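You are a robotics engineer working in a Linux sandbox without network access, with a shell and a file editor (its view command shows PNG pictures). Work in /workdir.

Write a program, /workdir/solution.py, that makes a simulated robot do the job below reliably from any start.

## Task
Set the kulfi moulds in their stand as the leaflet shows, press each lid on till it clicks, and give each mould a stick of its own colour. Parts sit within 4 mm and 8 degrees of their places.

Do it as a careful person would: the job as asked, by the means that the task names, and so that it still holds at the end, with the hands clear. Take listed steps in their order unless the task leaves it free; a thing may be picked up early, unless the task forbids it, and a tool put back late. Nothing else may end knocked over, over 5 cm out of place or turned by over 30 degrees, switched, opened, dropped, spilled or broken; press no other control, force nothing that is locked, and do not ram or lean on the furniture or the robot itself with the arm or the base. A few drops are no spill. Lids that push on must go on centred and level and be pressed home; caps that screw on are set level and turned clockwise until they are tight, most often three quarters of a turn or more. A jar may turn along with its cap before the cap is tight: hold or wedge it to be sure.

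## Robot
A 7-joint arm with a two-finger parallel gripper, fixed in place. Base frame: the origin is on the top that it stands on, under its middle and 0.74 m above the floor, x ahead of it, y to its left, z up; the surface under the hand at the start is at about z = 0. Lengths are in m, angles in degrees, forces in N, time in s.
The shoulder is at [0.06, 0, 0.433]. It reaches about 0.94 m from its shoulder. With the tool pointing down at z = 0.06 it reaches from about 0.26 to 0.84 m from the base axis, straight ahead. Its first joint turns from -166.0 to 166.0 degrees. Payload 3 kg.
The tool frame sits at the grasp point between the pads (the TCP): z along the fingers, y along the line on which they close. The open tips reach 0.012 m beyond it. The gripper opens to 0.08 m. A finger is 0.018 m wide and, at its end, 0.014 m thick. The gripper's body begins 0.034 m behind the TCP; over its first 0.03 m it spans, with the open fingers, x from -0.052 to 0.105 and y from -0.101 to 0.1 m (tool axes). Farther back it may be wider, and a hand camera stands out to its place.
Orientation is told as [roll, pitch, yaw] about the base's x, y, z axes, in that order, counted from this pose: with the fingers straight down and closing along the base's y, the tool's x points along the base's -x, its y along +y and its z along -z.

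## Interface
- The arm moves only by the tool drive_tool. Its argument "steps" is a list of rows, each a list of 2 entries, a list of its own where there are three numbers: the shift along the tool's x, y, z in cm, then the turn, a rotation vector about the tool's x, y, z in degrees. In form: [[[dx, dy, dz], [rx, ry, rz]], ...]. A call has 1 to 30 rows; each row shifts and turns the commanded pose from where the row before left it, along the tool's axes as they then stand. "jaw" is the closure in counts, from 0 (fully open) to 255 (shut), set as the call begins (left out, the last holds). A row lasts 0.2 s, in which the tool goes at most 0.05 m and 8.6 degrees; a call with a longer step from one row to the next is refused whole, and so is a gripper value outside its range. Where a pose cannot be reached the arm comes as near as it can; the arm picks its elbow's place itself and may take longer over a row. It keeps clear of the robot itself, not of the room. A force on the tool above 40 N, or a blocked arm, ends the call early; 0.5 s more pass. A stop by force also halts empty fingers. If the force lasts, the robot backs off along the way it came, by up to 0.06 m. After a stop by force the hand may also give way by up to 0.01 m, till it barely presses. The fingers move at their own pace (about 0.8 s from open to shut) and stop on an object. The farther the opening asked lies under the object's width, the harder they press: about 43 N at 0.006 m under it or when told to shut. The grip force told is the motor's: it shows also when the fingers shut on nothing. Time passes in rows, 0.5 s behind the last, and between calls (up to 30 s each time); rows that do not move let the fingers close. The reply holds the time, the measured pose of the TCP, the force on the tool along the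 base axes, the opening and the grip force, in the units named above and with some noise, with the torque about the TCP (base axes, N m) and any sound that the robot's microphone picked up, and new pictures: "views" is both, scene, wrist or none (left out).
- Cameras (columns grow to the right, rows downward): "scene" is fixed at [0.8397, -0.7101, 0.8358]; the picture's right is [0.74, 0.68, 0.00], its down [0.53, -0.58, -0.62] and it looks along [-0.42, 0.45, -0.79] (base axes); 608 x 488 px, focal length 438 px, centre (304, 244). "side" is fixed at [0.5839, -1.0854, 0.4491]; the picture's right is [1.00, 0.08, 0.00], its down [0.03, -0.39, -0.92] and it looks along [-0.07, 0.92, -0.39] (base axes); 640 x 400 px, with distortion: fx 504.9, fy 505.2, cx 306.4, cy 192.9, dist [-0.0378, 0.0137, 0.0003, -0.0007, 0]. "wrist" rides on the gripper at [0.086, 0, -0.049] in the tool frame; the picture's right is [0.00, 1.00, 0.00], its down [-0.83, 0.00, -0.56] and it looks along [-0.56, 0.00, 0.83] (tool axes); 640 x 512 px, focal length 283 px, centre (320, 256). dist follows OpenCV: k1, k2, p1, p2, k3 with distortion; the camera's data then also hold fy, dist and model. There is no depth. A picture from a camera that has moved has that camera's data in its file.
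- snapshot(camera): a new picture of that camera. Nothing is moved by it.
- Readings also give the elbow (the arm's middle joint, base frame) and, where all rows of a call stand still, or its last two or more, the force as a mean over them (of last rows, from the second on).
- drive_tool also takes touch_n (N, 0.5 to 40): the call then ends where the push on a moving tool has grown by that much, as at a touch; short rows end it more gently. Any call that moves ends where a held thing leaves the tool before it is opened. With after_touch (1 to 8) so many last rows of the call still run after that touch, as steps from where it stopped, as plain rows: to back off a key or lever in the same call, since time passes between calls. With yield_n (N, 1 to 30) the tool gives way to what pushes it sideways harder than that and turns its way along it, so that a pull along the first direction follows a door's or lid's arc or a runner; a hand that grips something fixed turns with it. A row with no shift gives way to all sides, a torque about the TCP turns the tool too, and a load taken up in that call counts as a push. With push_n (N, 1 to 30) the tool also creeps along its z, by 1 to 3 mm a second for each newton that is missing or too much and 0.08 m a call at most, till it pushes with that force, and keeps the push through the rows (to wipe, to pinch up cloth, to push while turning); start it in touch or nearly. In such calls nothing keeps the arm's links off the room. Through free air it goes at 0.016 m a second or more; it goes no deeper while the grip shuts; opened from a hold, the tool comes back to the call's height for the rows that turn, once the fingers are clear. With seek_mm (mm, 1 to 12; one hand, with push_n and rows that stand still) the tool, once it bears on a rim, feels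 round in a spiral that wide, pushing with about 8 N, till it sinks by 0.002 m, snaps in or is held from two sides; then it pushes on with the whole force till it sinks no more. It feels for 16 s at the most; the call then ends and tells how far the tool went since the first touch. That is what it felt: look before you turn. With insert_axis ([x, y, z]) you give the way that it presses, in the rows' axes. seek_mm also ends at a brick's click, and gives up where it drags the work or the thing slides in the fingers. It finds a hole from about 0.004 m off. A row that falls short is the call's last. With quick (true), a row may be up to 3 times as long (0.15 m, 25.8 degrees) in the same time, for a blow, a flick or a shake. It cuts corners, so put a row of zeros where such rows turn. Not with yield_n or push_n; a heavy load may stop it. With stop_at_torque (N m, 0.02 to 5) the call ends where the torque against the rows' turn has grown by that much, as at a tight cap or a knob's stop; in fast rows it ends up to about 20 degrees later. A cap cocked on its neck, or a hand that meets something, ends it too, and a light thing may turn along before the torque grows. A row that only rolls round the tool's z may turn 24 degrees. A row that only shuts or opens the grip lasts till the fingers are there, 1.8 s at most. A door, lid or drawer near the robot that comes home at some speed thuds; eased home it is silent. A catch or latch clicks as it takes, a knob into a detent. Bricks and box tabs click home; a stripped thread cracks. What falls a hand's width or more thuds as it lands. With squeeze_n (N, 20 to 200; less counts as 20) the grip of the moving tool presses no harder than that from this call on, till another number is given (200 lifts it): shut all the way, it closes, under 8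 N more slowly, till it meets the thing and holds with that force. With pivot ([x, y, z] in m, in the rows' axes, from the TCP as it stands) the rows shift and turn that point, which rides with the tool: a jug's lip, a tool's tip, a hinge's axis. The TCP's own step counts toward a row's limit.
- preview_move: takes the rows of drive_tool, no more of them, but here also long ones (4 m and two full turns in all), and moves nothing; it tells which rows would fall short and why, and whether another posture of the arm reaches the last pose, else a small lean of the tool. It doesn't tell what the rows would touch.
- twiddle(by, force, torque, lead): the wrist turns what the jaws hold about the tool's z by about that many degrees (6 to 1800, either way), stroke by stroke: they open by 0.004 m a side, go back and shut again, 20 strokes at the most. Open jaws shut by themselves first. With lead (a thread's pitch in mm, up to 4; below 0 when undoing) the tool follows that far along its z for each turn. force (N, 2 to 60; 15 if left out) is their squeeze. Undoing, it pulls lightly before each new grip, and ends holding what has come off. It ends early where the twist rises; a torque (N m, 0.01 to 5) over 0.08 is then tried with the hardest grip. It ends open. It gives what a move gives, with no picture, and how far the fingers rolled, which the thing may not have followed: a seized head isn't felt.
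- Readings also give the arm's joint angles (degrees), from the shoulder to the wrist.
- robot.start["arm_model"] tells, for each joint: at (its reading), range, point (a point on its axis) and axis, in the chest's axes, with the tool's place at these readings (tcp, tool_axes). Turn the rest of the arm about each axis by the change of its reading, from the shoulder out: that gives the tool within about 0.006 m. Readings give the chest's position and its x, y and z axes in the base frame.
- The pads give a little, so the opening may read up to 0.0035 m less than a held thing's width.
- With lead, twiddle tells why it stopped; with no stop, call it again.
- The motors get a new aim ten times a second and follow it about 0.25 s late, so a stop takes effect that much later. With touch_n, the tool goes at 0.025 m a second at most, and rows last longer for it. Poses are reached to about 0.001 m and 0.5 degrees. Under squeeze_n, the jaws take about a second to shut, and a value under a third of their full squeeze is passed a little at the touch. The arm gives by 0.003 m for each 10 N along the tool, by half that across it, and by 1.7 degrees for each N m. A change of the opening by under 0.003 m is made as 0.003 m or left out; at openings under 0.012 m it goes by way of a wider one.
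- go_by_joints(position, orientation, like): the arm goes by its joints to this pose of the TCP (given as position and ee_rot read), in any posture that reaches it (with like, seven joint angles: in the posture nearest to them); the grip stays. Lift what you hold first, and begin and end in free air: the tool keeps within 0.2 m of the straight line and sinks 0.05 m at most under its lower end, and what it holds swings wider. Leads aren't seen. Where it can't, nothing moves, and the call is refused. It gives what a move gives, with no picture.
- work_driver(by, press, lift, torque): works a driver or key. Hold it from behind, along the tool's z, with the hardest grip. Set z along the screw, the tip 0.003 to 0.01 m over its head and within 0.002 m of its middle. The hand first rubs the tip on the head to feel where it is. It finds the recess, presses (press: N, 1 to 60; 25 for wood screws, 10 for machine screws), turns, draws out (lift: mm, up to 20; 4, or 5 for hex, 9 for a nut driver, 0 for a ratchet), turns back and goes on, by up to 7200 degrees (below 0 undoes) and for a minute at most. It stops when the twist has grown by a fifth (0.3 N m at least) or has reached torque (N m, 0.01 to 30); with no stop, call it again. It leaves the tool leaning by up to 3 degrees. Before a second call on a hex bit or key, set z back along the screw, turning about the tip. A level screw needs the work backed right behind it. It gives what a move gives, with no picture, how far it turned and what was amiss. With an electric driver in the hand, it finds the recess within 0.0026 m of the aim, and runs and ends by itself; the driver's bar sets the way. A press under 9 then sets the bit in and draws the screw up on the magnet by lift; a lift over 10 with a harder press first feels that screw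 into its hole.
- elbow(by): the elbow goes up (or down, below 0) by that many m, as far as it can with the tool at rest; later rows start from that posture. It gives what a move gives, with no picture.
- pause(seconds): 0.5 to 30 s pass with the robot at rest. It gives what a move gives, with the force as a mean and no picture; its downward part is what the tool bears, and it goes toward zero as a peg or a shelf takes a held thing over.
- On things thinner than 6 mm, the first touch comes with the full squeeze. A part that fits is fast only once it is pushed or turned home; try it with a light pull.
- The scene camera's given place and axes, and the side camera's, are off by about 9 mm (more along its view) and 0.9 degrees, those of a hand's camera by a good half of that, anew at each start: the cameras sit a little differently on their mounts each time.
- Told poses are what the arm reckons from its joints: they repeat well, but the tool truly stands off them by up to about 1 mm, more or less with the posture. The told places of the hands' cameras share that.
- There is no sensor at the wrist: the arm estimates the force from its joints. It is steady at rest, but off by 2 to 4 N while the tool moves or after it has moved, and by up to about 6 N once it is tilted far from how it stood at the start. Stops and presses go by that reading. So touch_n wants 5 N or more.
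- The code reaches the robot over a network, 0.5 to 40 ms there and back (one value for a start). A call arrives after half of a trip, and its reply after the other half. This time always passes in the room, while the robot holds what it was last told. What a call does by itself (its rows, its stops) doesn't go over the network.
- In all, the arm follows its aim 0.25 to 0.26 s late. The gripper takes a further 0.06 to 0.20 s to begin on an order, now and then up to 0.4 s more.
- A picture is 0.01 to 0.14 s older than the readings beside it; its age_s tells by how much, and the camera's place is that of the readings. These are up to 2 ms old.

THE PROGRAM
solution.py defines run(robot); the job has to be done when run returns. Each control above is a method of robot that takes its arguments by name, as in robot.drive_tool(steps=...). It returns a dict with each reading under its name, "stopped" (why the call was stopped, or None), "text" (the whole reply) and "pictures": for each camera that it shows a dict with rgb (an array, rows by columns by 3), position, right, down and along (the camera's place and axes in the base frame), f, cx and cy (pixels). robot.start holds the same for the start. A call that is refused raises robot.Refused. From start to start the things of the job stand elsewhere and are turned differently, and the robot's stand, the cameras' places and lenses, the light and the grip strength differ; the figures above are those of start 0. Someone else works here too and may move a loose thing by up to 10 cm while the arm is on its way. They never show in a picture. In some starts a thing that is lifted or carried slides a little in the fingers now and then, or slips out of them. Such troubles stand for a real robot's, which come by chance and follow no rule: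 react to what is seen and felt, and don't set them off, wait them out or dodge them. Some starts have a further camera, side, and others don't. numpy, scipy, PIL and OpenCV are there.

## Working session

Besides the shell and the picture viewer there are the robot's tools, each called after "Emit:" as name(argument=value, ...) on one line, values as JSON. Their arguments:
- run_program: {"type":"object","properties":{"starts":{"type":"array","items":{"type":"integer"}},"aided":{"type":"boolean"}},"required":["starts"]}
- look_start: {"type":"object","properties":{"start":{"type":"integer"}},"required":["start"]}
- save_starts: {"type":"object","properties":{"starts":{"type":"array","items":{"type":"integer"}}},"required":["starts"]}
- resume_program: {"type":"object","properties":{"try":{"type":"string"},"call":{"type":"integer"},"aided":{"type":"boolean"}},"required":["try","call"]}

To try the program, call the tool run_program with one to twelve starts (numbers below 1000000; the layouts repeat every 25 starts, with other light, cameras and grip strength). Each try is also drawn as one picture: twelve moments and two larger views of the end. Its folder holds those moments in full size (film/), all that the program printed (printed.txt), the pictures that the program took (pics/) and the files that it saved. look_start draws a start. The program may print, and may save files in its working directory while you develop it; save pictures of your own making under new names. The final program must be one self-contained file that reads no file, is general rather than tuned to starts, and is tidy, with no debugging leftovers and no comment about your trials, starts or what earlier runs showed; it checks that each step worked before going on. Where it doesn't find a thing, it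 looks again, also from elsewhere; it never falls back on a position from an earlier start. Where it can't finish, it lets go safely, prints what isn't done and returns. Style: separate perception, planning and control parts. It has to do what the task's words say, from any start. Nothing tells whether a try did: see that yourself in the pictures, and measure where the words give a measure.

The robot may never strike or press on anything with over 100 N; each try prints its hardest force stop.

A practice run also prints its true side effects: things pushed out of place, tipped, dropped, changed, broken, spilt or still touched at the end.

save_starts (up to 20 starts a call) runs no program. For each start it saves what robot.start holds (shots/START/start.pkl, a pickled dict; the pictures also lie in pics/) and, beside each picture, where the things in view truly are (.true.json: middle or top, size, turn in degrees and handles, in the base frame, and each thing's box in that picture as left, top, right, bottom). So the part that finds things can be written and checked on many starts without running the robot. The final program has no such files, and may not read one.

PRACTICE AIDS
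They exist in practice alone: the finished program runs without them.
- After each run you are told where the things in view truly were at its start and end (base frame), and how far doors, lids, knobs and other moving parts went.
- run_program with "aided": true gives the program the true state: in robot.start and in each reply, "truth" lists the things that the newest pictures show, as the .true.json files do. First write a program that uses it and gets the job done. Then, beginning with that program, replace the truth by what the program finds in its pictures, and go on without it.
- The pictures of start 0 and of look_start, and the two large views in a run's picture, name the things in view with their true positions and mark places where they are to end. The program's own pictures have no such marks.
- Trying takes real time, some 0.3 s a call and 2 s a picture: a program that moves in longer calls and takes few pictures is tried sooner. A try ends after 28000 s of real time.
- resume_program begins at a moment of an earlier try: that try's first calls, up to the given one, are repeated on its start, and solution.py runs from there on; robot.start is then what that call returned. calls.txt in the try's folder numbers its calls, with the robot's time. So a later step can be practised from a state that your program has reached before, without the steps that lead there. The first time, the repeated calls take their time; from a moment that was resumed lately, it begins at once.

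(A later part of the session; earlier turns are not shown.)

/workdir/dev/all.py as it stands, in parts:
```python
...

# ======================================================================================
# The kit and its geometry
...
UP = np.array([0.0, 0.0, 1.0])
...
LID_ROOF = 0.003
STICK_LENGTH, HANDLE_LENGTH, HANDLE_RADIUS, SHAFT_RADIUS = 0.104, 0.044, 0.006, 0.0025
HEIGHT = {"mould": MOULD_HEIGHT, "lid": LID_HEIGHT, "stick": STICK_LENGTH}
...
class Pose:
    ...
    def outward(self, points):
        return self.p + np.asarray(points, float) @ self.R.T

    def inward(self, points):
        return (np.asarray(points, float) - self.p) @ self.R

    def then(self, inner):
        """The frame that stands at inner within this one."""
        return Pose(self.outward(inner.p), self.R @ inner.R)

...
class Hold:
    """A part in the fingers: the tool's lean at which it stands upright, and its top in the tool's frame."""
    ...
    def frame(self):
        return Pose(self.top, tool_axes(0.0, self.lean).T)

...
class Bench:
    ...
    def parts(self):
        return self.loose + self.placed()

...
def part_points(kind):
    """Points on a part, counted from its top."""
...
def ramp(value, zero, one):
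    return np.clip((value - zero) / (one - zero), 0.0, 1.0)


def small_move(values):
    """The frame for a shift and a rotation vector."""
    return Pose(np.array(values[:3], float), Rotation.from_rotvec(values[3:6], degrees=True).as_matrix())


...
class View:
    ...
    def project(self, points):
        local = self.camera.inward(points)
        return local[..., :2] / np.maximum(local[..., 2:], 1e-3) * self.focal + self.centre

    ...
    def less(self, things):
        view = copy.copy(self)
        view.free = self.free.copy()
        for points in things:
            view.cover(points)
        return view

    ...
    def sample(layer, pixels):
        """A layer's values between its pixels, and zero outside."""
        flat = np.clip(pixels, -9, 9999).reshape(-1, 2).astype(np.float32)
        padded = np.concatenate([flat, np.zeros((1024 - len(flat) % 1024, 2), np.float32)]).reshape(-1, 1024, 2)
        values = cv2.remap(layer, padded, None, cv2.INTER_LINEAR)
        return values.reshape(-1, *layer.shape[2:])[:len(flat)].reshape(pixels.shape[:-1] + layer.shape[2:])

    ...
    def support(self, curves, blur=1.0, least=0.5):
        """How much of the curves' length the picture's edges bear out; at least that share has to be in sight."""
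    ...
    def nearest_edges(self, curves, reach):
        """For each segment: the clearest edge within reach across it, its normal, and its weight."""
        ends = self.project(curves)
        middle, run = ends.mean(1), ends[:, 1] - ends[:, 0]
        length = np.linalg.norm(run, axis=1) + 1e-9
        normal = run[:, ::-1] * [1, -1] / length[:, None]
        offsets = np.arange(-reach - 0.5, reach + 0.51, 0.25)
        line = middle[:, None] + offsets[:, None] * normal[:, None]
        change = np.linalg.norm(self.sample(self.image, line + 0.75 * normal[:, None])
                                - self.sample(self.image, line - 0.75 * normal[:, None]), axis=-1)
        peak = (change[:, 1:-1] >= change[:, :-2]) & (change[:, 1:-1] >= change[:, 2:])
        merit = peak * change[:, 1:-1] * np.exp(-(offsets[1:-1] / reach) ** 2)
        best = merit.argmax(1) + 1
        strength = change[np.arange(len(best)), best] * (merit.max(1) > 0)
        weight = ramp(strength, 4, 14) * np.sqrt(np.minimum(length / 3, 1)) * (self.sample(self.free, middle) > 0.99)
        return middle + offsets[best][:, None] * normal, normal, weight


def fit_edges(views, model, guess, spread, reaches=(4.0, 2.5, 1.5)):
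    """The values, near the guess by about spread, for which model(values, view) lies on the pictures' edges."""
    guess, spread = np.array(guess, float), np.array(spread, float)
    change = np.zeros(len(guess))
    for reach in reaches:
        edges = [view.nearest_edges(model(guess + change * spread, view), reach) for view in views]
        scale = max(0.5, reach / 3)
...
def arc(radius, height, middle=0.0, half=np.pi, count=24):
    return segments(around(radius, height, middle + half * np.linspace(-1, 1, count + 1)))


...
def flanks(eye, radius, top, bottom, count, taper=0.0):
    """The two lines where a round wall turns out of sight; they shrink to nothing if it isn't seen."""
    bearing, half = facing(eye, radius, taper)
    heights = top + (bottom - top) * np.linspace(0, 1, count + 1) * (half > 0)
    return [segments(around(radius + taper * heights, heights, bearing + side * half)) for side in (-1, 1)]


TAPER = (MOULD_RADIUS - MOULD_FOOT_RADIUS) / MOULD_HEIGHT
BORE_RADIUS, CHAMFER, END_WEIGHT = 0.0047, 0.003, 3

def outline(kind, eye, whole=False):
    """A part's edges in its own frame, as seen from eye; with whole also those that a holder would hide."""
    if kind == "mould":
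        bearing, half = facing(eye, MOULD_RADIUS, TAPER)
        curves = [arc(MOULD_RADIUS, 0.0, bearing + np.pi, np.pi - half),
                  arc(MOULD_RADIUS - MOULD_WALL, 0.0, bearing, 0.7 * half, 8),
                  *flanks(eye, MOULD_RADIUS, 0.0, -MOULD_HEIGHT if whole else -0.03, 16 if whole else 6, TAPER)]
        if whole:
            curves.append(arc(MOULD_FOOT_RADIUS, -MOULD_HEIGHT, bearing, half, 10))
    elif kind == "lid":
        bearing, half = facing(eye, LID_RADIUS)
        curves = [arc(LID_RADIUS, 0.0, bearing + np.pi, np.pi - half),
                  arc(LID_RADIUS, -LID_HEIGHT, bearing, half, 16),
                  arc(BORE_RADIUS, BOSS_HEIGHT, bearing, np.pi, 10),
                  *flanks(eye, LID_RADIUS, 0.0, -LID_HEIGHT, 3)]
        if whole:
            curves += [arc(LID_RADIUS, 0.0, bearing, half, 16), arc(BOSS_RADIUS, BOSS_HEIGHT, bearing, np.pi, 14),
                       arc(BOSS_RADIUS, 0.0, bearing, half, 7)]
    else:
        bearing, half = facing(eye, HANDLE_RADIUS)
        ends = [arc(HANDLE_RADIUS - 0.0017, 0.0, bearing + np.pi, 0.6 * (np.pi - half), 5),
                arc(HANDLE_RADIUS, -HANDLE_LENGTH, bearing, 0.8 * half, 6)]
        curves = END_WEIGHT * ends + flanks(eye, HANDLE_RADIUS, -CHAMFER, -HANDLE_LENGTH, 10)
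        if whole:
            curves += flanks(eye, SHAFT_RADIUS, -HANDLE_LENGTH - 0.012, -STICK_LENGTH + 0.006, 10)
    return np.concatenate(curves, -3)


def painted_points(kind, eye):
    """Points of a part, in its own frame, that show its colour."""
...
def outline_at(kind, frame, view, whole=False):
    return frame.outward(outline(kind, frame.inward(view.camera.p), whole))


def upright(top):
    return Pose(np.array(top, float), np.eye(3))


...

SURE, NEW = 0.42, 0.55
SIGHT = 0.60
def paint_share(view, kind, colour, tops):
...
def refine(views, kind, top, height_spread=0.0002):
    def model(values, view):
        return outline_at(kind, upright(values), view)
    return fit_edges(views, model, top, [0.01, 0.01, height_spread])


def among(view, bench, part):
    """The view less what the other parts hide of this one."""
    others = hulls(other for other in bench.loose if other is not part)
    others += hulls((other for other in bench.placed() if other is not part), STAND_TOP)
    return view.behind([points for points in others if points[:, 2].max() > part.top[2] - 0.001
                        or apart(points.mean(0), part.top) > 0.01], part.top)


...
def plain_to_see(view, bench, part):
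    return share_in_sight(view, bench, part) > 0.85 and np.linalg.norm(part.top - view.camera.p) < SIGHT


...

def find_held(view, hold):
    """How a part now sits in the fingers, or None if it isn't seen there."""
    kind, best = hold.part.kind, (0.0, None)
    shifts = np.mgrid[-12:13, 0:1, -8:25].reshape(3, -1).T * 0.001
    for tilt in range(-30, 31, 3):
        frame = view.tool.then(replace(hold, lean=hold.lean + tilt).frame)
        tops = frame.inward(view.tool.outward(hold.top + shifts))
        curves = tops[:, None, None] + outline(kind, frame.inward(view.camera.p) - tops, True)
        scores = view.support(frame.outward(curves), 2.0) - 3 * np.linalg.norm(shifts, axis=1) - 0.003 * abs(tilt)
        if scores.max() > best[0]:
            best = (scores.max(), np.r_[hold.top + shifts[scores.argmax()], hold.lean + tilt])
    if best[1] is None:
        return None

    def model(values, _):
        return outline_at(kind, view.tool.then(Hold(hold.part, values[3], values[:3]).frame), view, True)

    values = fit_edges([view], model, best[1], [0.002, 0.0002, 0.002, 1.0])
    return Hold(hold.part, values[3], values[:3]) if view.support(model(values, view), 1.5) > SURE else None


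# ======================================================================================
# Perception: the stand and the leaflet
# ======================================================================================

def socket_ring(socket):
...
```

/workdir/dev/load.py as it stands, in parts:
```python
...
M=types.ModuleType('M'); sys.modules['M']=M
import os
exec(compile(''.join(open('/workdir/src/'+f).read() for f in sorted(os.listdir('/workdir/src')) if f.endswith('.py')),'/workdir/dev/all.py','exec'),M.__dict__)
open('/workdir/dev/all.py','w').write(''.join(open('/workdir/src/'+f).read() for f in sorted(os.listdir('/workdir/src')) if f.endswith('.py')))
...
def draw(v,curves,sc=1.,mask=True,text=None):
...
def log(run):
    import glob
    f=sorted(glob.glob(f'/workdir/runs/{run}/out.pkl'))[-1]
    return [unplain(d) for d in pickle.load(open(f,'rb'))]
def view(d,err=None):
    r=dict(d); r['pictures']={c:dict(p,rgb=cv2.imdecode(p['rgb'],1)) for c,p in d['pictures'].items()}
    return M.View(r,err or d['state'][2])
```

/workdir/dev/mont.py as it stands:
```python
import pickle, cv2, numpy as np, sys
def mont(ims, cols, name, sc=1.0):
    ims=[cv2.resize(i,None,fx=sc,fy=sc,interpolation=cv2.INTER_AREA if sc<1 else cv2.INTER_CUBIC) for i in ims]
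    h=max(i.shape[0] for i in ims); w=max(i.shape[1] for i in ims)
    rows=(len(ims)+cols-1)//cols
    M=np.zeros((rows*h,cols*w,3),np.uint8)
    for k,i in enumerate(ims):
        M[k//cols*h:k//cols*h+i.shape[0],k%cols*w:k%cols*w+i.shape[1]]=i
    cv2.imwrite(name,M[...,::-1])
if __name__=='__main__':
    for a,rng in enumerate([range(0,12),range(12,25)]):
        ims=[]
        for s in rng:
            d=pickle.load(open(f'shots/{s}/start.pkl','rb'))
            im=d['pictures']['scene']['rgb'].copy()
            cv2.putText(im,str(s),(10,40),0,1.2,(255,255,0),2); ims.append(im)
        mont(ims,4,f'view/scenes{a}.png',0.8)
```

View /workdir/view/a.png

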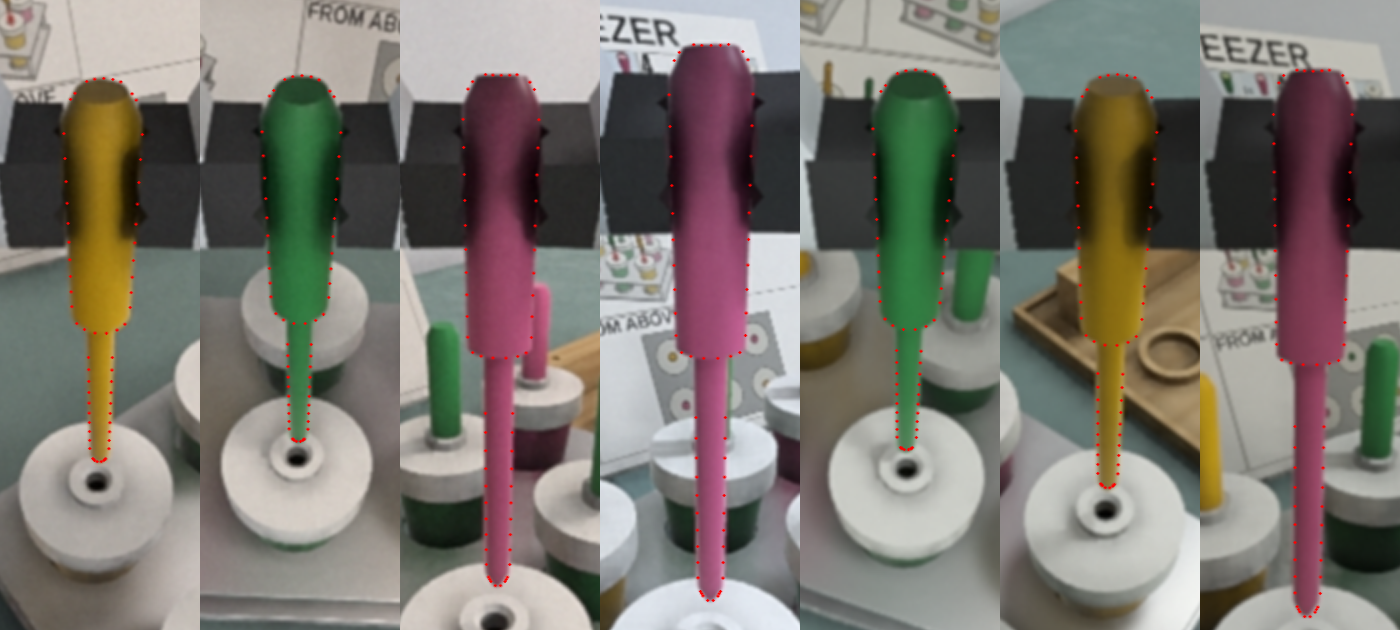

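```bash
cd /workdir && cat > dev/ed.py <<'E'
def sub(path, old, new):
    path='/workdir/src/'+{'H':'p0_head','S':'p1_see','P':'p2_plan','C':'p3_ctrl','J':'p4_job'}[path]+'.py'
    s=open(path).read(); assert s.count(old)==1,(path,old,s.count(old)); open(path,'w').write(s.replace(old,new))
def cut(path, start, end, new):
    path='/workdir/src/'+{'H':'p0_head','S':'p1_see','P':'p2_plan','C':'p3_ctrl','J':'p4_job'}[path]+'.py'
    s=open(path).read(); assert s.count(start)==1,(path,start,s.count(start)); a=s.index(start); b=s.index(end,a+1) if end else len(s)
    open(path,'w').write(s[:a]+new+s[b:])
E
cd dev && python - <<'E'
from ed import *
sub('H','0.104, 0.044, 0.006, 0.0025','0.104, 0.044, 0.006, 0.0028')
sub('S','BORE_RADIUS, CHAMFER, END_WEIGHT = 0.0047, 0.003, 3','BORE_RADIUS, CROWN_RADIUS, TIP_RADIUS, CHAMFER, END_WEIGHT = 0.0047, 0.0036, 0.0014, 0.0035, 3')
sub('S','''        ends = [arc(HANDLE_RADIUS - 0.0017, 0.0, bearing + np.pi, 0.6 * (np.pi - half), 5),
                arc(HANDLE_RADIUS, -HANDLE_LENGTH, bearing, 0.8 * half, 6)]
        curves = END_WEIGHT * ends + flanks(eye, HANDLE_RADIUS, -CHAMFER, -HANDLE_LENGTH, 10)
        if whole:
            curves += flanks(eye, SHAFT_RADIUS, -HANDLE_LENGTH - 0.012, -STICK_LENGTH + 0.006, 10)
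''','''        ends = [arc(CROWN_RADIUS, 0.0, bearing + np.pi, 0.6 * (np.pi - half), 5),
                arc(HANDLE_RADIUS, -HANDLE_LENGTH, bearing, 0.8 * half, 6)]
        curves = flanks(eye, HANDLE_RADIUS, -CHAMFER - 0.001, -HANDLE_LENGTH, 10)
        if whole:
            tip, taper = STICK_LENGTH * UP, (SHAFT_RADIUS - TIP_RADIUS) / CHAMFER
            point = flanks(eye + tip, TIP_RADIUS, 0.85 * CHAMFER, 0.15 * CHAMFER, 3, taper)
            ends += 2 * [curve - tip for curve in point + [arc(TIP_RADIUS, 0.0, bearing, 1.0, 2)]]
            curves += flanks(eye, SHAFT_RADIUS, -HANDLE_LENGTH - 0.012, CHAMFER - STICK_LENGTH, 10)
        curves += END_WEIGHT * ends
''')
E
cat > t8.py <<'E'
from load import *
# in-hand bias: iterate the fit
for run in ('011_start0','012_start3','012_start13'):
    L=log(run); prev=None; need=0
    for d in L[:-1]:
        h=d['state'][1]
        if h and not prev: need=2; h0=h; s=f"{d['n']} {h.part.kind:5s} {h.lean:3.0f}"
        prev=h
        if need and d.get('pictures') and 'take_aim' in d['where']:
            need-=1; v=view(d); k=h0; 
            for it in range(3):
                k=M.find_held(v,k)
                if k is None: s+=' NONE'; break
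                low=[0,0,-M.HEIGHT[h0.part.kind]]
                e=h0.frame.inward(k.frame.outward(low))-low
                if it in(0,2): s+=f" | {e[0]*1000:4.1f} {e[2]*1000:4.1f} {k.lean-h0.lean:4.1f}"
            s+=' s%.2f '%v.support(M.outline_at(k.part.kind,v.tool.then(k.frame),v,True),1.5) if k else ''
            if need==0: print(s)
E
python t8.py
```

```text
43 mould   0 | -0.3  0.6 -0.0 | -0.4  0.6 -0.0 s0.93  | -0.4  0.6 -0.1 | -0.2  0.5 -0.1 s0.88 
66 mould   0 |  0.6  0.1 -0.2 |  0.7  0.1 -0.2 s0.95  | -0.0  0.4 -0.1 |  0.1  0.4 -0.1 s0.82 
89 mould   0 |  2.5 -1.0  0.2 |  2.4 -1.0  0.2 s0.94  |  1.9 -0.9  0.3 |  1.9 -0.9  0.3 s0.83 
112 mould   0 |  0.3  0.1  0.1 |  0.2  0.2  0.0 s0.97  |  0.2  0.1  0.2 |  0.2  0.1  0.1 s0.94 
135 mould  -8 |  0.6 -0.3  0.0 |  0.7 -0.4  0.0 s0.93  |  0.5 -0.2  0.1 |  0.1 -0.5  0.4 s0.76 
158 mould  24 |  2.0  0.1  0.4 |  2.1  0.1  0.4 s0.94  |  2.0  0.1  0.4 |  2.0  0.1  0.4 s0.91 
181 lid     0 |  2.7 -5.6  4.7 |  2.3 -4.9  4.4 s0.64  | -0.5  0.4  0.0 | -0.7  0.5  0.1 s0.64 
217 lid     0 | -0.5  0.3 -0.1 | -0.5  0.3 -0.1 s0.68  | -0.7  0.5  0.1 | -0.8  0.6  0.1 s0.68 
242 lid     0 | -0.2 -0.2  0.3 | -0.3 -0.2  0.3 s0.75  | -0.2 -0.2  0.2 | -0.4 -0.1  0.3 s0.74 
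267 lid     0 | -0.3 -0.1  0.1 | -0.2 -0.2  0.1 s0.67  | -0.7  0.2  0.3 | -0.7  0.2  0.4 s0.72 
292 lid    24 |  4.4 -1.4  1.9 |  3.6 -0.5  0.2 s0.62  |  4.7 -1.6  2.2 |  4.7 -1.6  2.2 s0.66 
317 lid    12 |  0.2 -0.3 -0.2 |  0.1 -0.3 -0.3 s0.76  | -0.2 -0.3 -0.1 | -0.2 -0.3 -0.1 s0.82 
342 stick   0 | -1.3  0.3  0.3 | -1.3  0.3  0.4 s0.81  | -1.2  0.7 -0.1 | -1.2  0.8 -0.1 s0.80 
365 stick   0 | -0.3 -0.2  0.0 | -0.2 -0.2 -0.1 s0.74  | -0.4 -0.0 -0.1 | -0.4 -0.1  0.0 s0.81 
388 stick   0 | -0.7  1.0 -0.4 | -0.7  1.0 -0.5 s0.79  | -0.5  1.3 -0.8 | -0.4  1.4 -0.9 s0.77 
411 stick   0 | -1.1  0.2  0.5 | -1.2  0.2  0.5 s0.75  | -1.1  0.7 -0.1 | -0.9  0.7 -0.2 s0.75 
462 stick  -4 | -1.3  0.5  0.2 | -1.4  0.3  0.5 s0.72  | -1.2  0.5  0.2 | -1.1  0.4  0.2 s0.70 
485 stick  28 | -0.0  0.3 -1.0 | -0.1  0.3 -0.8 s0.78  | -0.1  0.3 -0.9 | -0.3  0.3 -0.8 s0.84 
43 mould   0 |  0.2  0.1 -0.2 |  0.2  0.1 -0.2 s0.89  |  0.1  0.1 -0.2 |  0.0  0.2 -0.2 s0.87 
66 mould   0 | -0.1  0.5 -0.2 | -0.1  0.5 -0.1 s0.96  | -0.3  0.5 -0.0 | -0.3  0.5 -0.0 s0.91 
89 mould   0 |  0.4  0.1  0.0 |  0.4  0.1  0.1 s0.93  | -0.3  0.3  0.2 | -0.4  0.4  0.2 s0.84 
112 mould   0 |  0.4  0.1  0.3 |  0.4  0.1  0.2 s0.97  |  0.3  0.1  0.0 |  0.3  0.0  0.3 s0.93 
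135 mould  -4 |  0.0  1.2 -0.3 |  0.0  1.2 -0.3 s0.92  | -0.1  1.1 -0.0 | -0.2  1.2 -0.2 s0.89 
158 mould  28 |  1.4  0.5  0.3 |  1.6  0.5  0.3 s0.93  |  2.0  0.6  0.2 |  2.0  0.6  0.2 s0.94 
181 lid     0 | -0.4  0.2  0.0 | -0.3  0.1  0.0 s0.65  | -0.5  0.2  0.1 | -0.4  0.2  0.1 s0.71 
206 lid     0 | -0.3  0.2  0.3 | -0.3  0.2  0.4 s0.77  | -0.5  0.3  0.5 | -0.5  0.3  0.5 s0.70 
231 lid     0 | -3.5 -0.2 -0.2 | -3.5 -0.1 -0.1 s0.72  |  1.3  4.0 30.2 |  1.8  3.8 30.0 s0.69 
256 lid    -4 | -0.8  0.6  0.1 | -0.8  0.7  0.1 s0.66  | -0.9  0.8  0.1 | -1.0  0.8  0.1 s0.67 
281 lid    32 | -2.7 -0.1  3.7 | -2.6 -0.1  3.8 s0.68  | -2.5 -0.0  1.6 | -0.6 -0.0  0.4 s0.78 
306 lid   -28 | -1.1 -0.7 -1.5 | -1.3 -0.4 -0.2 s0.81  | -1.0 -0.6 -1.1 | -1.2 -0.2 -0.3 s0.81 
331 stick   0 |  0.5 -2.2  0.7 |  0.3 -2.0  0.5 s0.82  |  0.6 -1.8 -0.0 |  0.6 -1.8  0.1 s0.80 
355 stick   0 |  0.1  0.6 -0.5 |  0.1  0.6 -0.5 s0.77  |  0.3  0.9 -0.9 |  0.2  0.9 -0.9 s0.74 
379 stick   0 | -0.3 -0.1 -0.0 | -0.5 -0.0  0.1 s0.80  | -0.3  0.1 -0.1 | -0.3  0.2 -0.2 s0.83 
403 stick   0 | -0.7 -0.3  0.5 | -0.7 -0.3  0.6 s0.71  | -0.5 -0.4  0.7 | -0.5 -0.3  0.6 s0.77 
427 stick   0 | -0.9  0.1  0.6 | -0.7  0.2  0.3 s0.73  | -0.7  0.4  0.2 | -0.7  0.5  0.2 s0.75 
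451 stick  28 | -0.1  0.1 -0.9 | -0.1  0.1 -1.0 s0.80  | -0.2  0.1 -0.9 | -0.1  0.1 -1.1 s0.79 
43 mould   0 |  2.5 -0.4 -0.0 |  2.4 -0.4  0.0 s0.93  |  1.9 -0.3  0.1 |  1.3 -0.1  0.4 s0.85 
66 mould   0 |  0.1  0.2  0.1 |  0.0  0.2  0.2 s0.95  | -1.5  0.9  0.6 | -1.5  0.8  0.7 s0.84 
89 mould   0 | -0.1 -0.2  0.2 |  0.0 -0.3  0.2 s0.94  | -1.1  0.2  0.4 | -1.1  0.2  0.5 s0.84 
112 mould   0 |  0.8  0.1 -0.2 |  0.8  0.1 -0.2 s0.95  |  0.4  0.3 -0.0 |  0.4  0.3 -0.0 s0.94 
135 mould  24 |  2.6  0.3  0.5 |  2.6  0.4  0.5 s0.92  |  2.4  0.3  0.5 |  2.6  0.3  0.5 s0.92 
178 mould -12 |  1.3  0.1  0.0 |  1.3  0.1  0.0 s0.91  |  0.7  0.3  0.1 |  0.7  0.2  0.3 s0.80 
201 lid     0 |  0.2 -0.2 -0.1 |  0.2 -0.2 -0.1 s0.69  | -0.1  0.1  0.1 | -0.1  0.1  0.1 s0.76 
226 lid     0 |  0.1  0.0  0.1 |  0.0  0.0  0.1 s0.72  | -0.1  0.2  0.2 | -0.1  0.1  0.2 s0.72 
251 lid     0 | -0.1  0.1  0.2 | -0.2  0.2  0.2 s0.78  | -0.3  0.3  0.3 | -0.4  0.3  0.3 s0.78 
275 lid    -4 | -0.4  0.3  0.1 | -0.5  0.3  0.2 s0.69  | -0.8  0.5  0.5 | -0.8  0.5  0.5 s0.68 
300 lid    20 |  3.0  0.1 -0.7 |  3.0  0.1 -0.7 s0.92  |  2.8  0.2 -0.7 |  2.8  0.2 -0.7 s0.89 
333 lid    20 |  0.1 -0.3 -0.4 |  0.1 -0.3 -0.4 s0.81  | -0.2 -0.1 -0.5 | -0.2 -0.1 -0.5 s0.76 
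358 stick   0 | -1.3 -0.8  1.2 | -1.1 -0.7  0.9 s0.79  | -1.0 -0.4  0.4 | -0.9 -0.4  0.3 s0.80 
382 stick   0 | -0.7  0.2  0.5 | -0.7  0.1  0.6 s0.82  | -0.8  0.4  0.3 | -0.8  0.4  0.3 s0.82 
406 stick   0 | -0.2  0.7 -0.4 | -0.1  0.7 -0.4 s0.79  | -0.3  0.9 -0.6 | -0.3  0.9 -0.6 s0.80 
430 stick  -4 | -2.2  0.7  0.7 | -2.2  0.7  0.7 s0.81  | -2.0  0.9  0.4 | -2.0  0.9  0.4 s0.78 
454 stick   4 | -1.5  0.3  0.1 | -1.5  0.4 -0.0 s0.80  | -1.3 -0.1  0.8 | -1.5  0.1  0.5 s0.76 
478 stick  32 |  0.2  0.5 -1.3 |  0.2  0.5 -1.3 s0.83  |  0.2  0.4 -1.3 |  0.2  0.4 -1.3 s0.83 
```

```bash
cd /workdir/dev && cat > t9.py <<'E'
from load import *
ims=[]
for run,n0,k in (('011_start0',181,0),('011_start0',292,1),('012_start3',231,0),('012_start3',231,1),('012_start3',281,0),('012_start3',306,0)):
    L=log(run); h0=next(d for d in L if d.get('n')==n0)['state'][1]
    d=[d for d in L[:-1] if d['n']>n0 and d.get('pictures') and 'take_aim' in d['where']][k]
    v=view(d); h=M.find_held(v,h0)
    ims.append(draw(v,[M.outline_at('lid',v.tool.then(h.frame),v,True)],2,False)[20:560,360:920].copy())
mont(ims,3,'/workdir/view/a.png',.9)
E
python t9.py
```

```text
(no output)
```

View /workdir/view/a.png

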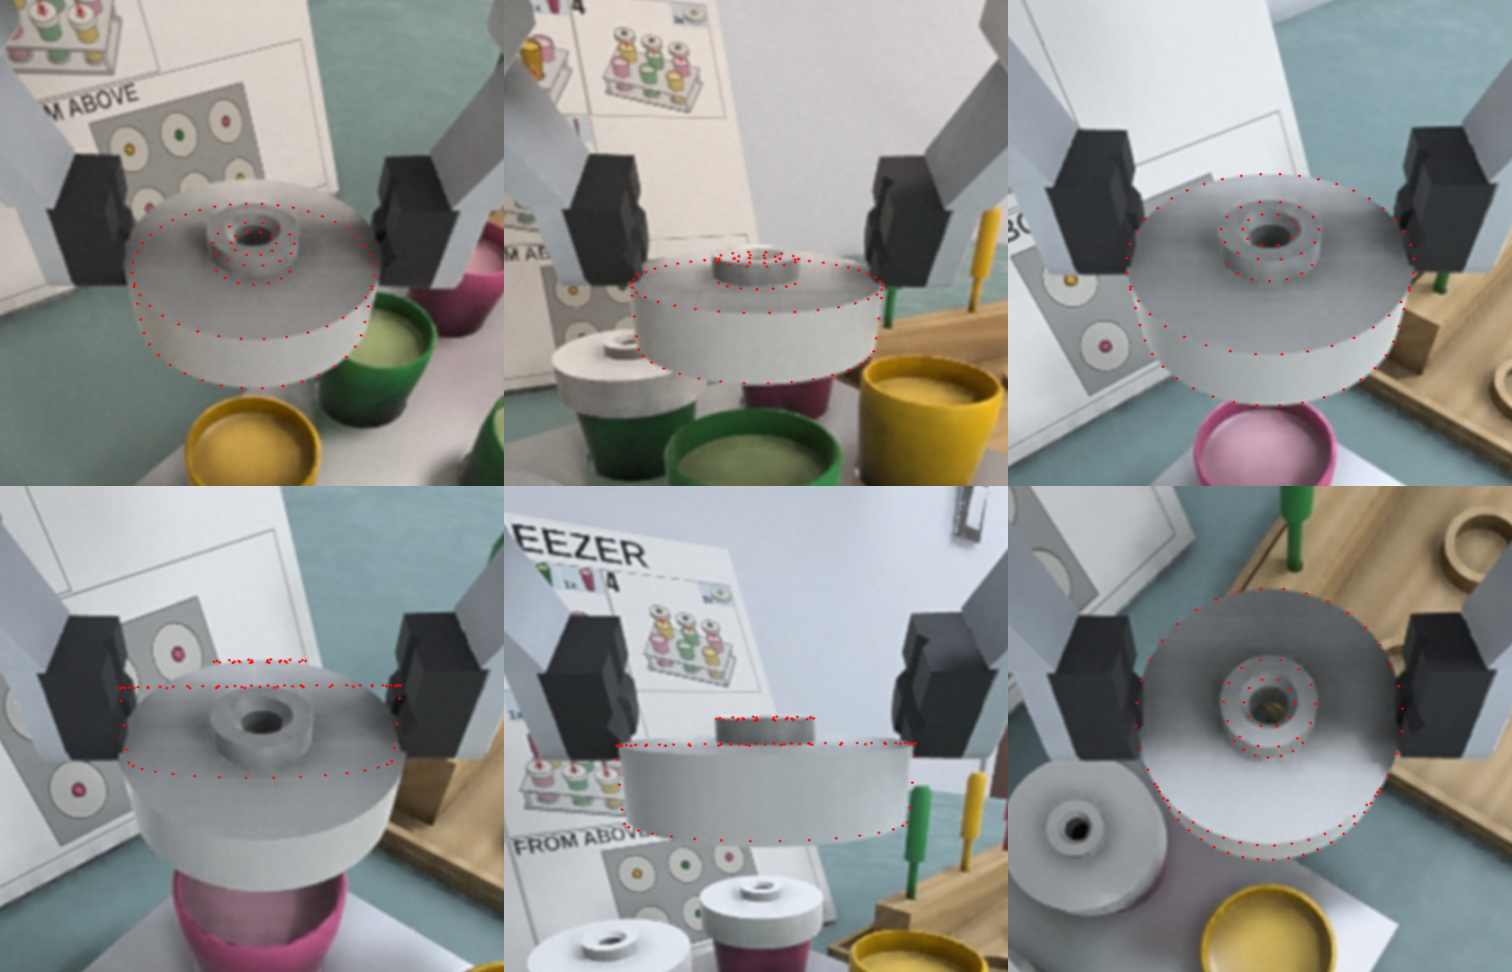

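```bash
cd /workdir/dev && python - <<'E'
from ed import *
sub('S','''        return middle + offsets[best][:, None] * normal, normal, weight
''','''        return middle + offsets[best][:, None] * normal, normal, weight

    def snugness(self, curves):
        """The share of the curves in sight that lies right on sharp edges; mere shading doesn't count."""
        ends = self.project(curves)
        edge, _, weight = self.nearest_edges(curves, 1.5)
        whole = edge_weight(np.linalg.norm(ends[:, 1] - ends[:, 0], axis=1)) * self.sample(self.free, ends.mean(1))
        return weight @ ramp(np.linalg.norm(edge - ends.mean(1), axis=1), 1.6, 0.6) / (whole.sum() + 1.0)
''')
sub('S','''        weight = ramp(strength, 4, 14) * np.sqrt(np.minimum(length / 3, 1)) * (self.sample(self.free, middle) > 0.99)
''','''        weight = ramp(strength, 4, 14) * edge_weight(length) * (self.sample(self.free, middle) > 0.99)
''')
sub('S','''def small_move(values):''','''def edge_weight(length):
    return np.sqrt(np.minimum(length / 3, 1))


def small_move(values):''')
cut('S','def find_held(view, hold):','# ======','''def find_held(view, hold):
    """How a part now sits in the fingers, or None if it isn't seen there."""
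    kind = hold.part.kind

    def model(values, _):
        return outline_at(kind, view.tool.then(Hold(hold.part, values[3], values[:3]).frame), view, True)

    def rated(guess):
        values = fit_edges([view], model, guess, [0.002, 0.0002, 0.002, 1.0])
        change = 4 * np.linalg.norm(values[:3] - hold.top) + 0.004 * abs(values[3] - hold.lean)
        return view.snugness(model(values, view)) - min(change, 0.1), Hold(hold.part, values[3], values[:3])

    shifts, guesses = np.mgrid[-12:13, 0:1, -8:25].reshape(3, -1).T * 0.001, []
    for tilt in range(-30, 31, 3):
        frame = view.tool.then(replace(hold, lean=hold.lean + tilt).frame)
        tops = frame.inward(view.tool.outward(hold.top + shifts))
        curves = tops[:, None, None] + outline(kind, frame.inward(view.camera.p) - tops, True)
        scores = view.support(frame.outward(curves), 1.5) - 3 * np.linalg.norm(shifts, axis=1) - 0.003 * abs(tilt)
        guesses.append((scores.max(), *(hold.top + shifts[scores.argmax()]), hold.lean + tilt))
    guesses = [(*hold.top, hold.lean)] + [guess[1:] for guess in sorted(guesses, reverse=True)[:5]]
    score, best = max(map(rated, guesses), key=lambda entry: entry[0])
    return best if score > HELD else None


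''')
sub('S','SURE, NEW = 0.42, 0.55','SURE, NEW, HELD = 0.42, 0.55, 0.30')
E
cat > t8.py <<'E'
from load import *
import copy
for run in sys.argv[1:]:
    L=log(run); prev=None; need=0; out=[]
    for d in L[:-1]:
        h=d['state'][1]
        if h and not prev: need=2; h0=h; s=f"{d['n']}{h.part.kind[0]} {h.lean:3.0f}"
        prev=h
        if need and d.get('pictures') and 'take_aim' in d['where']:
            need-=1; v=view(d); k=M.find_held(v,h0)
            if k is None: s+=' NONE'
            else:
                low=[0,0,-M.HEIGHT[h0.part.kind]]
                e=h0.frame.inward(k.frame.outward(low))-low
                s+=f" | {e[0]*1000:4.1f} {e[2]*1000:4.1f} {k.lean-h0.lean:4.1f} s%.2f"%v.snugness(M.outline_at(k.part.kind,v.tool.then(k.frame),v,True))
            if need==0 and (h.part.kind=='lid' or len(out)%3==0): print(s)
            if need==0: out.append(s)
# false positives: empty hand
L=log('012_start3'); hs=[d['state'][1] for d in L if d['state'][1]]
M.HELD=-1
for kind in M.HEIGHT:
    h=next(x for x in hs if x.part.kind==kind); r=[]
    for d in [d for d in L[:-1] if d.get('pictures') and not d['state'][1] and d['n']>40][::6]:
        v=view(d); k=M.find_held(v,h); r.append(v.snugness(M.outline_at(kind,v.tool.then(k.frame),v,True)))
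    print(kind,np.round(r,2))
E
time python t8.py 011_start0 012_start3 012_start13
```

```text
43m   0 | -0.1  0.6 -0.2 s0.78 |  0.5  0.4 -0.4 s0.79
112m   0 |  0.3  0.1  0.1 s0.81 |  0.3  0.1  0.1 s0.76
181l   0 | -0.4  0.4 -0.1 s0.71 | -0.3  0.2 -0.2 s0.71
217l   0 | -0.5  0.3 -0.1 s0.67 | -0.4  0.2 -0.3 s0.64
242l   0 | -0.2 -0.2  0.3 s0.68 | -0.5 -0.0  0.5 s0.68
267l   0 | -0.2 -0.1 -0.1 s0.69 | -0.7  0.2  0.4 s0.72
292l  24 |  3.4 -0.3  0.1 s0.80 |  3.7 -0.3 -0.2 s0.80
317l  12 |  0.3 -0.4 -0.3 s0.78 | -0.2 -0.3 -0.1 s0.81
342s   0 | -1.3  0.3  0.3 s0.93 | -1.3  0.7  0.1 s0.93
411s   0 | -1.1  0.2  0.5 s0.89 | -1.0  0.9 -0.4 s0.93
43m   0 |  0.5  0.8 -3.1 s0.82 |  0.1  0.2 -0.3 s0.70
112m   0 |  0.4  1.0 -3.3 s0.80 |  0.3  1.0 -3.2 s0.82
181l   0 | -0.4  0.2  0.0 s0.65 | -0.6  0.3  0.3 s0.69
206l   0 | -0.1 -0.0  0.1 s0.73 | -0.4  0.2  0.3 s0.68
231l   0 | -3.5 -0.2 -0.2 s0.70 | -3.5 -0.3 -0.2 s0.69
256l  -4 | -0.7  0.5 -0.1 s0.62 | -0.9  0.8  0.1 s0.67
281l  32 | -0.6  0.0  0.3 s0.74 | -0.4 -0.0  0.3 s0.79
306l -28 | -1.0 -0.7 -1.4 s0.71 | -1.4  0.0  0.4 s0.71
331s   0 |  0.4 -1.9  0.4 s0.94 |  0.6 -1.7 -0.1 s0.97
403s   0 | -0.9 -0.3  0.8 s0.90 | -0.5 -0.2  0.5 s0.93
43m   0 |  2.5  0.6 -3.5 s0.82 |  2.1 -0.3  0.1 s0.81
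112m   0 |  1.0  1.3 -4.0 s0.82 |  0.4  0.3 -0.0 s0.75
201l   0 |  0.2 -0.1 -0.0 s0.65 |  0.0 -0.0 -0.0 s0.66
226l   0 |  0.4 -0.2 -0.3 s0.66 |  0.0  0.0  0.1 s0.70
251l   0 | -0.1  0.1  0.2 s0.71 | -0.3  0.3  0.2 s0.69
275l  -4 | -0.4  0.2  0.0 s0.63 | -0.7  0.4  0.3 s0.68
300l  20 |  3.0  0.1 -0.7 s0.86 |  2.5  0.3 -0.6 s0.84
333l  20 | -0.1 -0.2 -0.3 s0.77 | -0.0 -0.1 -0.6 s0.81
358s   0 | -1.2 -0.5  0.7 s0.87 | -0.8 -0.6  0.5 s0.94
430s  -4 | -2.1  0.6  0.8 s0.92 | -2.0  0.9  0.4 s0.92
mould [0.37 0.33 0.41 0.34 0.26 0.32 0.34 0.28 0.45]
lid [0.29 0.32 0.32 0.54 0.3  0.28 0.37 0.34 0.17]
stick [0.41 0.47 0.58 0.49 0.45 0.4  0.51 0.62 0.48]
real	1m43.295s
user	1m43.547s
sys	0m0.752s
```

```bash
cd /workdir/dev && python - <<'E'
from ed import *
cut('S','def find_held(view, hold):','# ======','''def find_held(view, hold):
    """How a part now sits in the fingers, or None. It counts as having slid only if that fits clearly better."""
    kind = hold.part.kind

    def model(values, _):
        return outline_at(kind, view.tool.then(Hold(hold.part, values[3], values[:3]).frame), view, True)

    def rated(guess, handicap):
        values = fit_edges([view], model, guess, [0.002, 0.0002, 0.002, 1.0])
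        return view.snugness(model(values, view)) - handicap, Hold(hold.part, values[3], values[:3])

    def likeliest(tilt):
        shifts = np.mgrid[-12:13, 0:1, -8:25].reshape(3, -1).T * 0.001
        frame = view.tool.then(replace(hold, lean=hold.lean + tilt).frame)
        tops = frame.inward(view.tool.outward(hold.top + shifts))
        curves = tops[:, None, None] + outline(kind, frame.inward(view.camera.p) - tops, True)
        scores = view.support(frame.outward(curves), 1.5) - 3 * np.linalg.norm(shifts, axis=1) - 0.003 * abs(tilt)
        return scores.max(), *(hold.top + shifts[scores.argmax()]), hold.lean + tilt

    fits = [rated((*hold.top, hold.lean), 0.0)]
    if fits[0][0] < (0.85 if kind == "stick" else 0.75):
        fits += [rated(guess[1:], 0.09) for guess in sorted(map(likeliest, range(-30, 31, 3)), reverse=True)[:5]]
    score, best = max(fits, key=lambda fit: fit[0])
    return best if score > HELD else None


''')
sub('S','0.42, 0.55, 0.30','0.42, 0.55, 0.40')
E
cat > t10.py <<'E'
from load import *
# colour statistics of known parts, by kind/colour
import collections
S=collections.defaultdict(list)
for run in ('011_start0','012_start3','012_start13','012_start14','012_start19'):
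    L=log(run)
    for d in [d for d in L[:-1] if d.get('pictures') and d['n']>36 and d['n']<450][::2]:
        b,h,_=d['state']; v=view(d)
        if h: v=v.less([v.tool.then(h.frame).outward(M.part_points(h.part.kind))])
        hsv=cv2.cvtColor(v.image/255,cv2.COLOR_RGB2HSV)
        for p in b.loose+[list(s.parts.values())[-1] for s in b.sockets if s.parts]:
            if not M.plain_to_see(v,b,p): continue
            va=M.among(v,b,p); t=M.refine([va],p.kind,p.top)
            sup=va.support(M.outline_at(p.kind,M.upright(t),va),1.5,.35); ps=M.paint_share(va,p.kind,p.colour,t)
            px=v.project(t+M.painted_points(p.kind,v.camera.p-t)); c=np.median(v.sample(hsv,px),0)
            f=v.sample(hsv,v.project(t+[0,0,-.006]))
            S[p.kind,p.colour].append((sup,ps,c[0],c[1],f[0],f[1],va.snugness(M.outline_at(p.kind,M.upright(t),va)),t[2]))
for k,a in S.items():
    a=np.array(a); print(k,len(a)); print(np.round(np.percentile(a,[0,2,10,50,98],axis=0).T[:7],2).tolist())
E
time python t10.py
```

```text
('lid', 'white') 441
[[0.35, 0.66, 0.71, 0.85, 0.99], [0.0, 1.0, 1.0, 1.0, 1.0], [22.09, 27.03, 28.88, 80.34, 214.99], [0.0, 0.01, 0.02, 0.04, 0.07], [23.08, 26.47, 30.1, 74.72, 221.53], [0.0, 0.01, 0.02, 0.05, 0.41], [0.26, 0.68, 0.77, 0.86, 0.95]]
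('mould', 'yellow') 101
[[0.79, 0.87, 0.9, 0.94, 0.98], [0.16, 0.25, 0.41, 0.87, 1.0], [38.64, 39.68, 41.12, 43.85, 46.77], [0.14, 0.42, 0.47, 0.76, 0.91], [38.99, 39.65, 40.61, 42.89, 45.5], [0.27, 0.34, 0.47, 0.6, 0.65], [0.49, 0.52, 0.64, 0.8, 0.94]]
('mould', 'pink') 74
[[0.77, 0.77, 0.83, 0.9, 0.95], [0.82, 0.86, 0.94, 1.0, 1.0], [330.67, 332.06, 335.02, 340.29, 345.8], [0.36, 0.4, 0.42, 0.48, 0.55], [300.07, 323.94, 332.15, 344.48, 353.68], [0.09, 0.13, 0.19, 0.23, 0.38], [0.49, 0.54, 0.62, 0.79, 0.88]]
('stick', 'yellow') 98
[[0.52, 0.59, 0.67, 0.75, 0.97], [0.67, 0.91, 1.0, 1.0, 1.0], [42.17, 42.65, 43.57, 45.37, 47.32], [0.79, 0.79, 0.81, 0.86, 0.92], [40.68, 42.89, 43.78, 45.53, 47.53], [0.07, 0.77, 0.79, 0.83, 0.88], [0.57, 0.63, 0.72, 0.91, 0.98]]
('stick', 'pink') 87
[[0.47, 0.51, 0.63, 0.74, 0.91], [1.0, 1.0, 1.0, 1.0, 1.0], [330.29, 331.12, 333.73, 338.43, 344.31], [0.49, 0.5, 0.51, 0.53, 0.55], [329.73, 329.97, 331.31, 337.96, 342.62], [0.48, 0.49, 0.5, 0.52, 0.55], [0.62, 0.68, 0.85, 0.93, 0.98]]
('stick', 'green') 86
[[0.58, 0.59, 0.66, 0.74, 0.95], [1.0, 1.0, 1.0, 1.0, 1.0], [126.67, 127.98, 129.09, 132.21, 137.14], [0.49, 0.52, 0.53, 0.57, 0.6], [127.48, 129.31, 130.37, 133.25, 137.98], [0.47, 0.51, 0.52, 0.56, 0.6], [0.62, 0.66, 0.75, 0.88, 0.97]]
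('mould', 'green') 83
[[0.83, 0.85, 0.91, 0.94, 0.98], [0.46, 0.49, 0.61, 0.97, 1.0], [105.0, 109.1, 114.26, 125.13, 138.53], [0.23, 0.24, 0.31, 0.46, 0.55], [66.71, 69.06, 71.03, 81.89, 100.89], [0.15, 0.17, 0.24, 0.3, 0.34], [0.49, 0.63, 0.66, 0.78, 0.92]]
real	0m31.768s
user	0m31.809s
sys	0m0.268s
```

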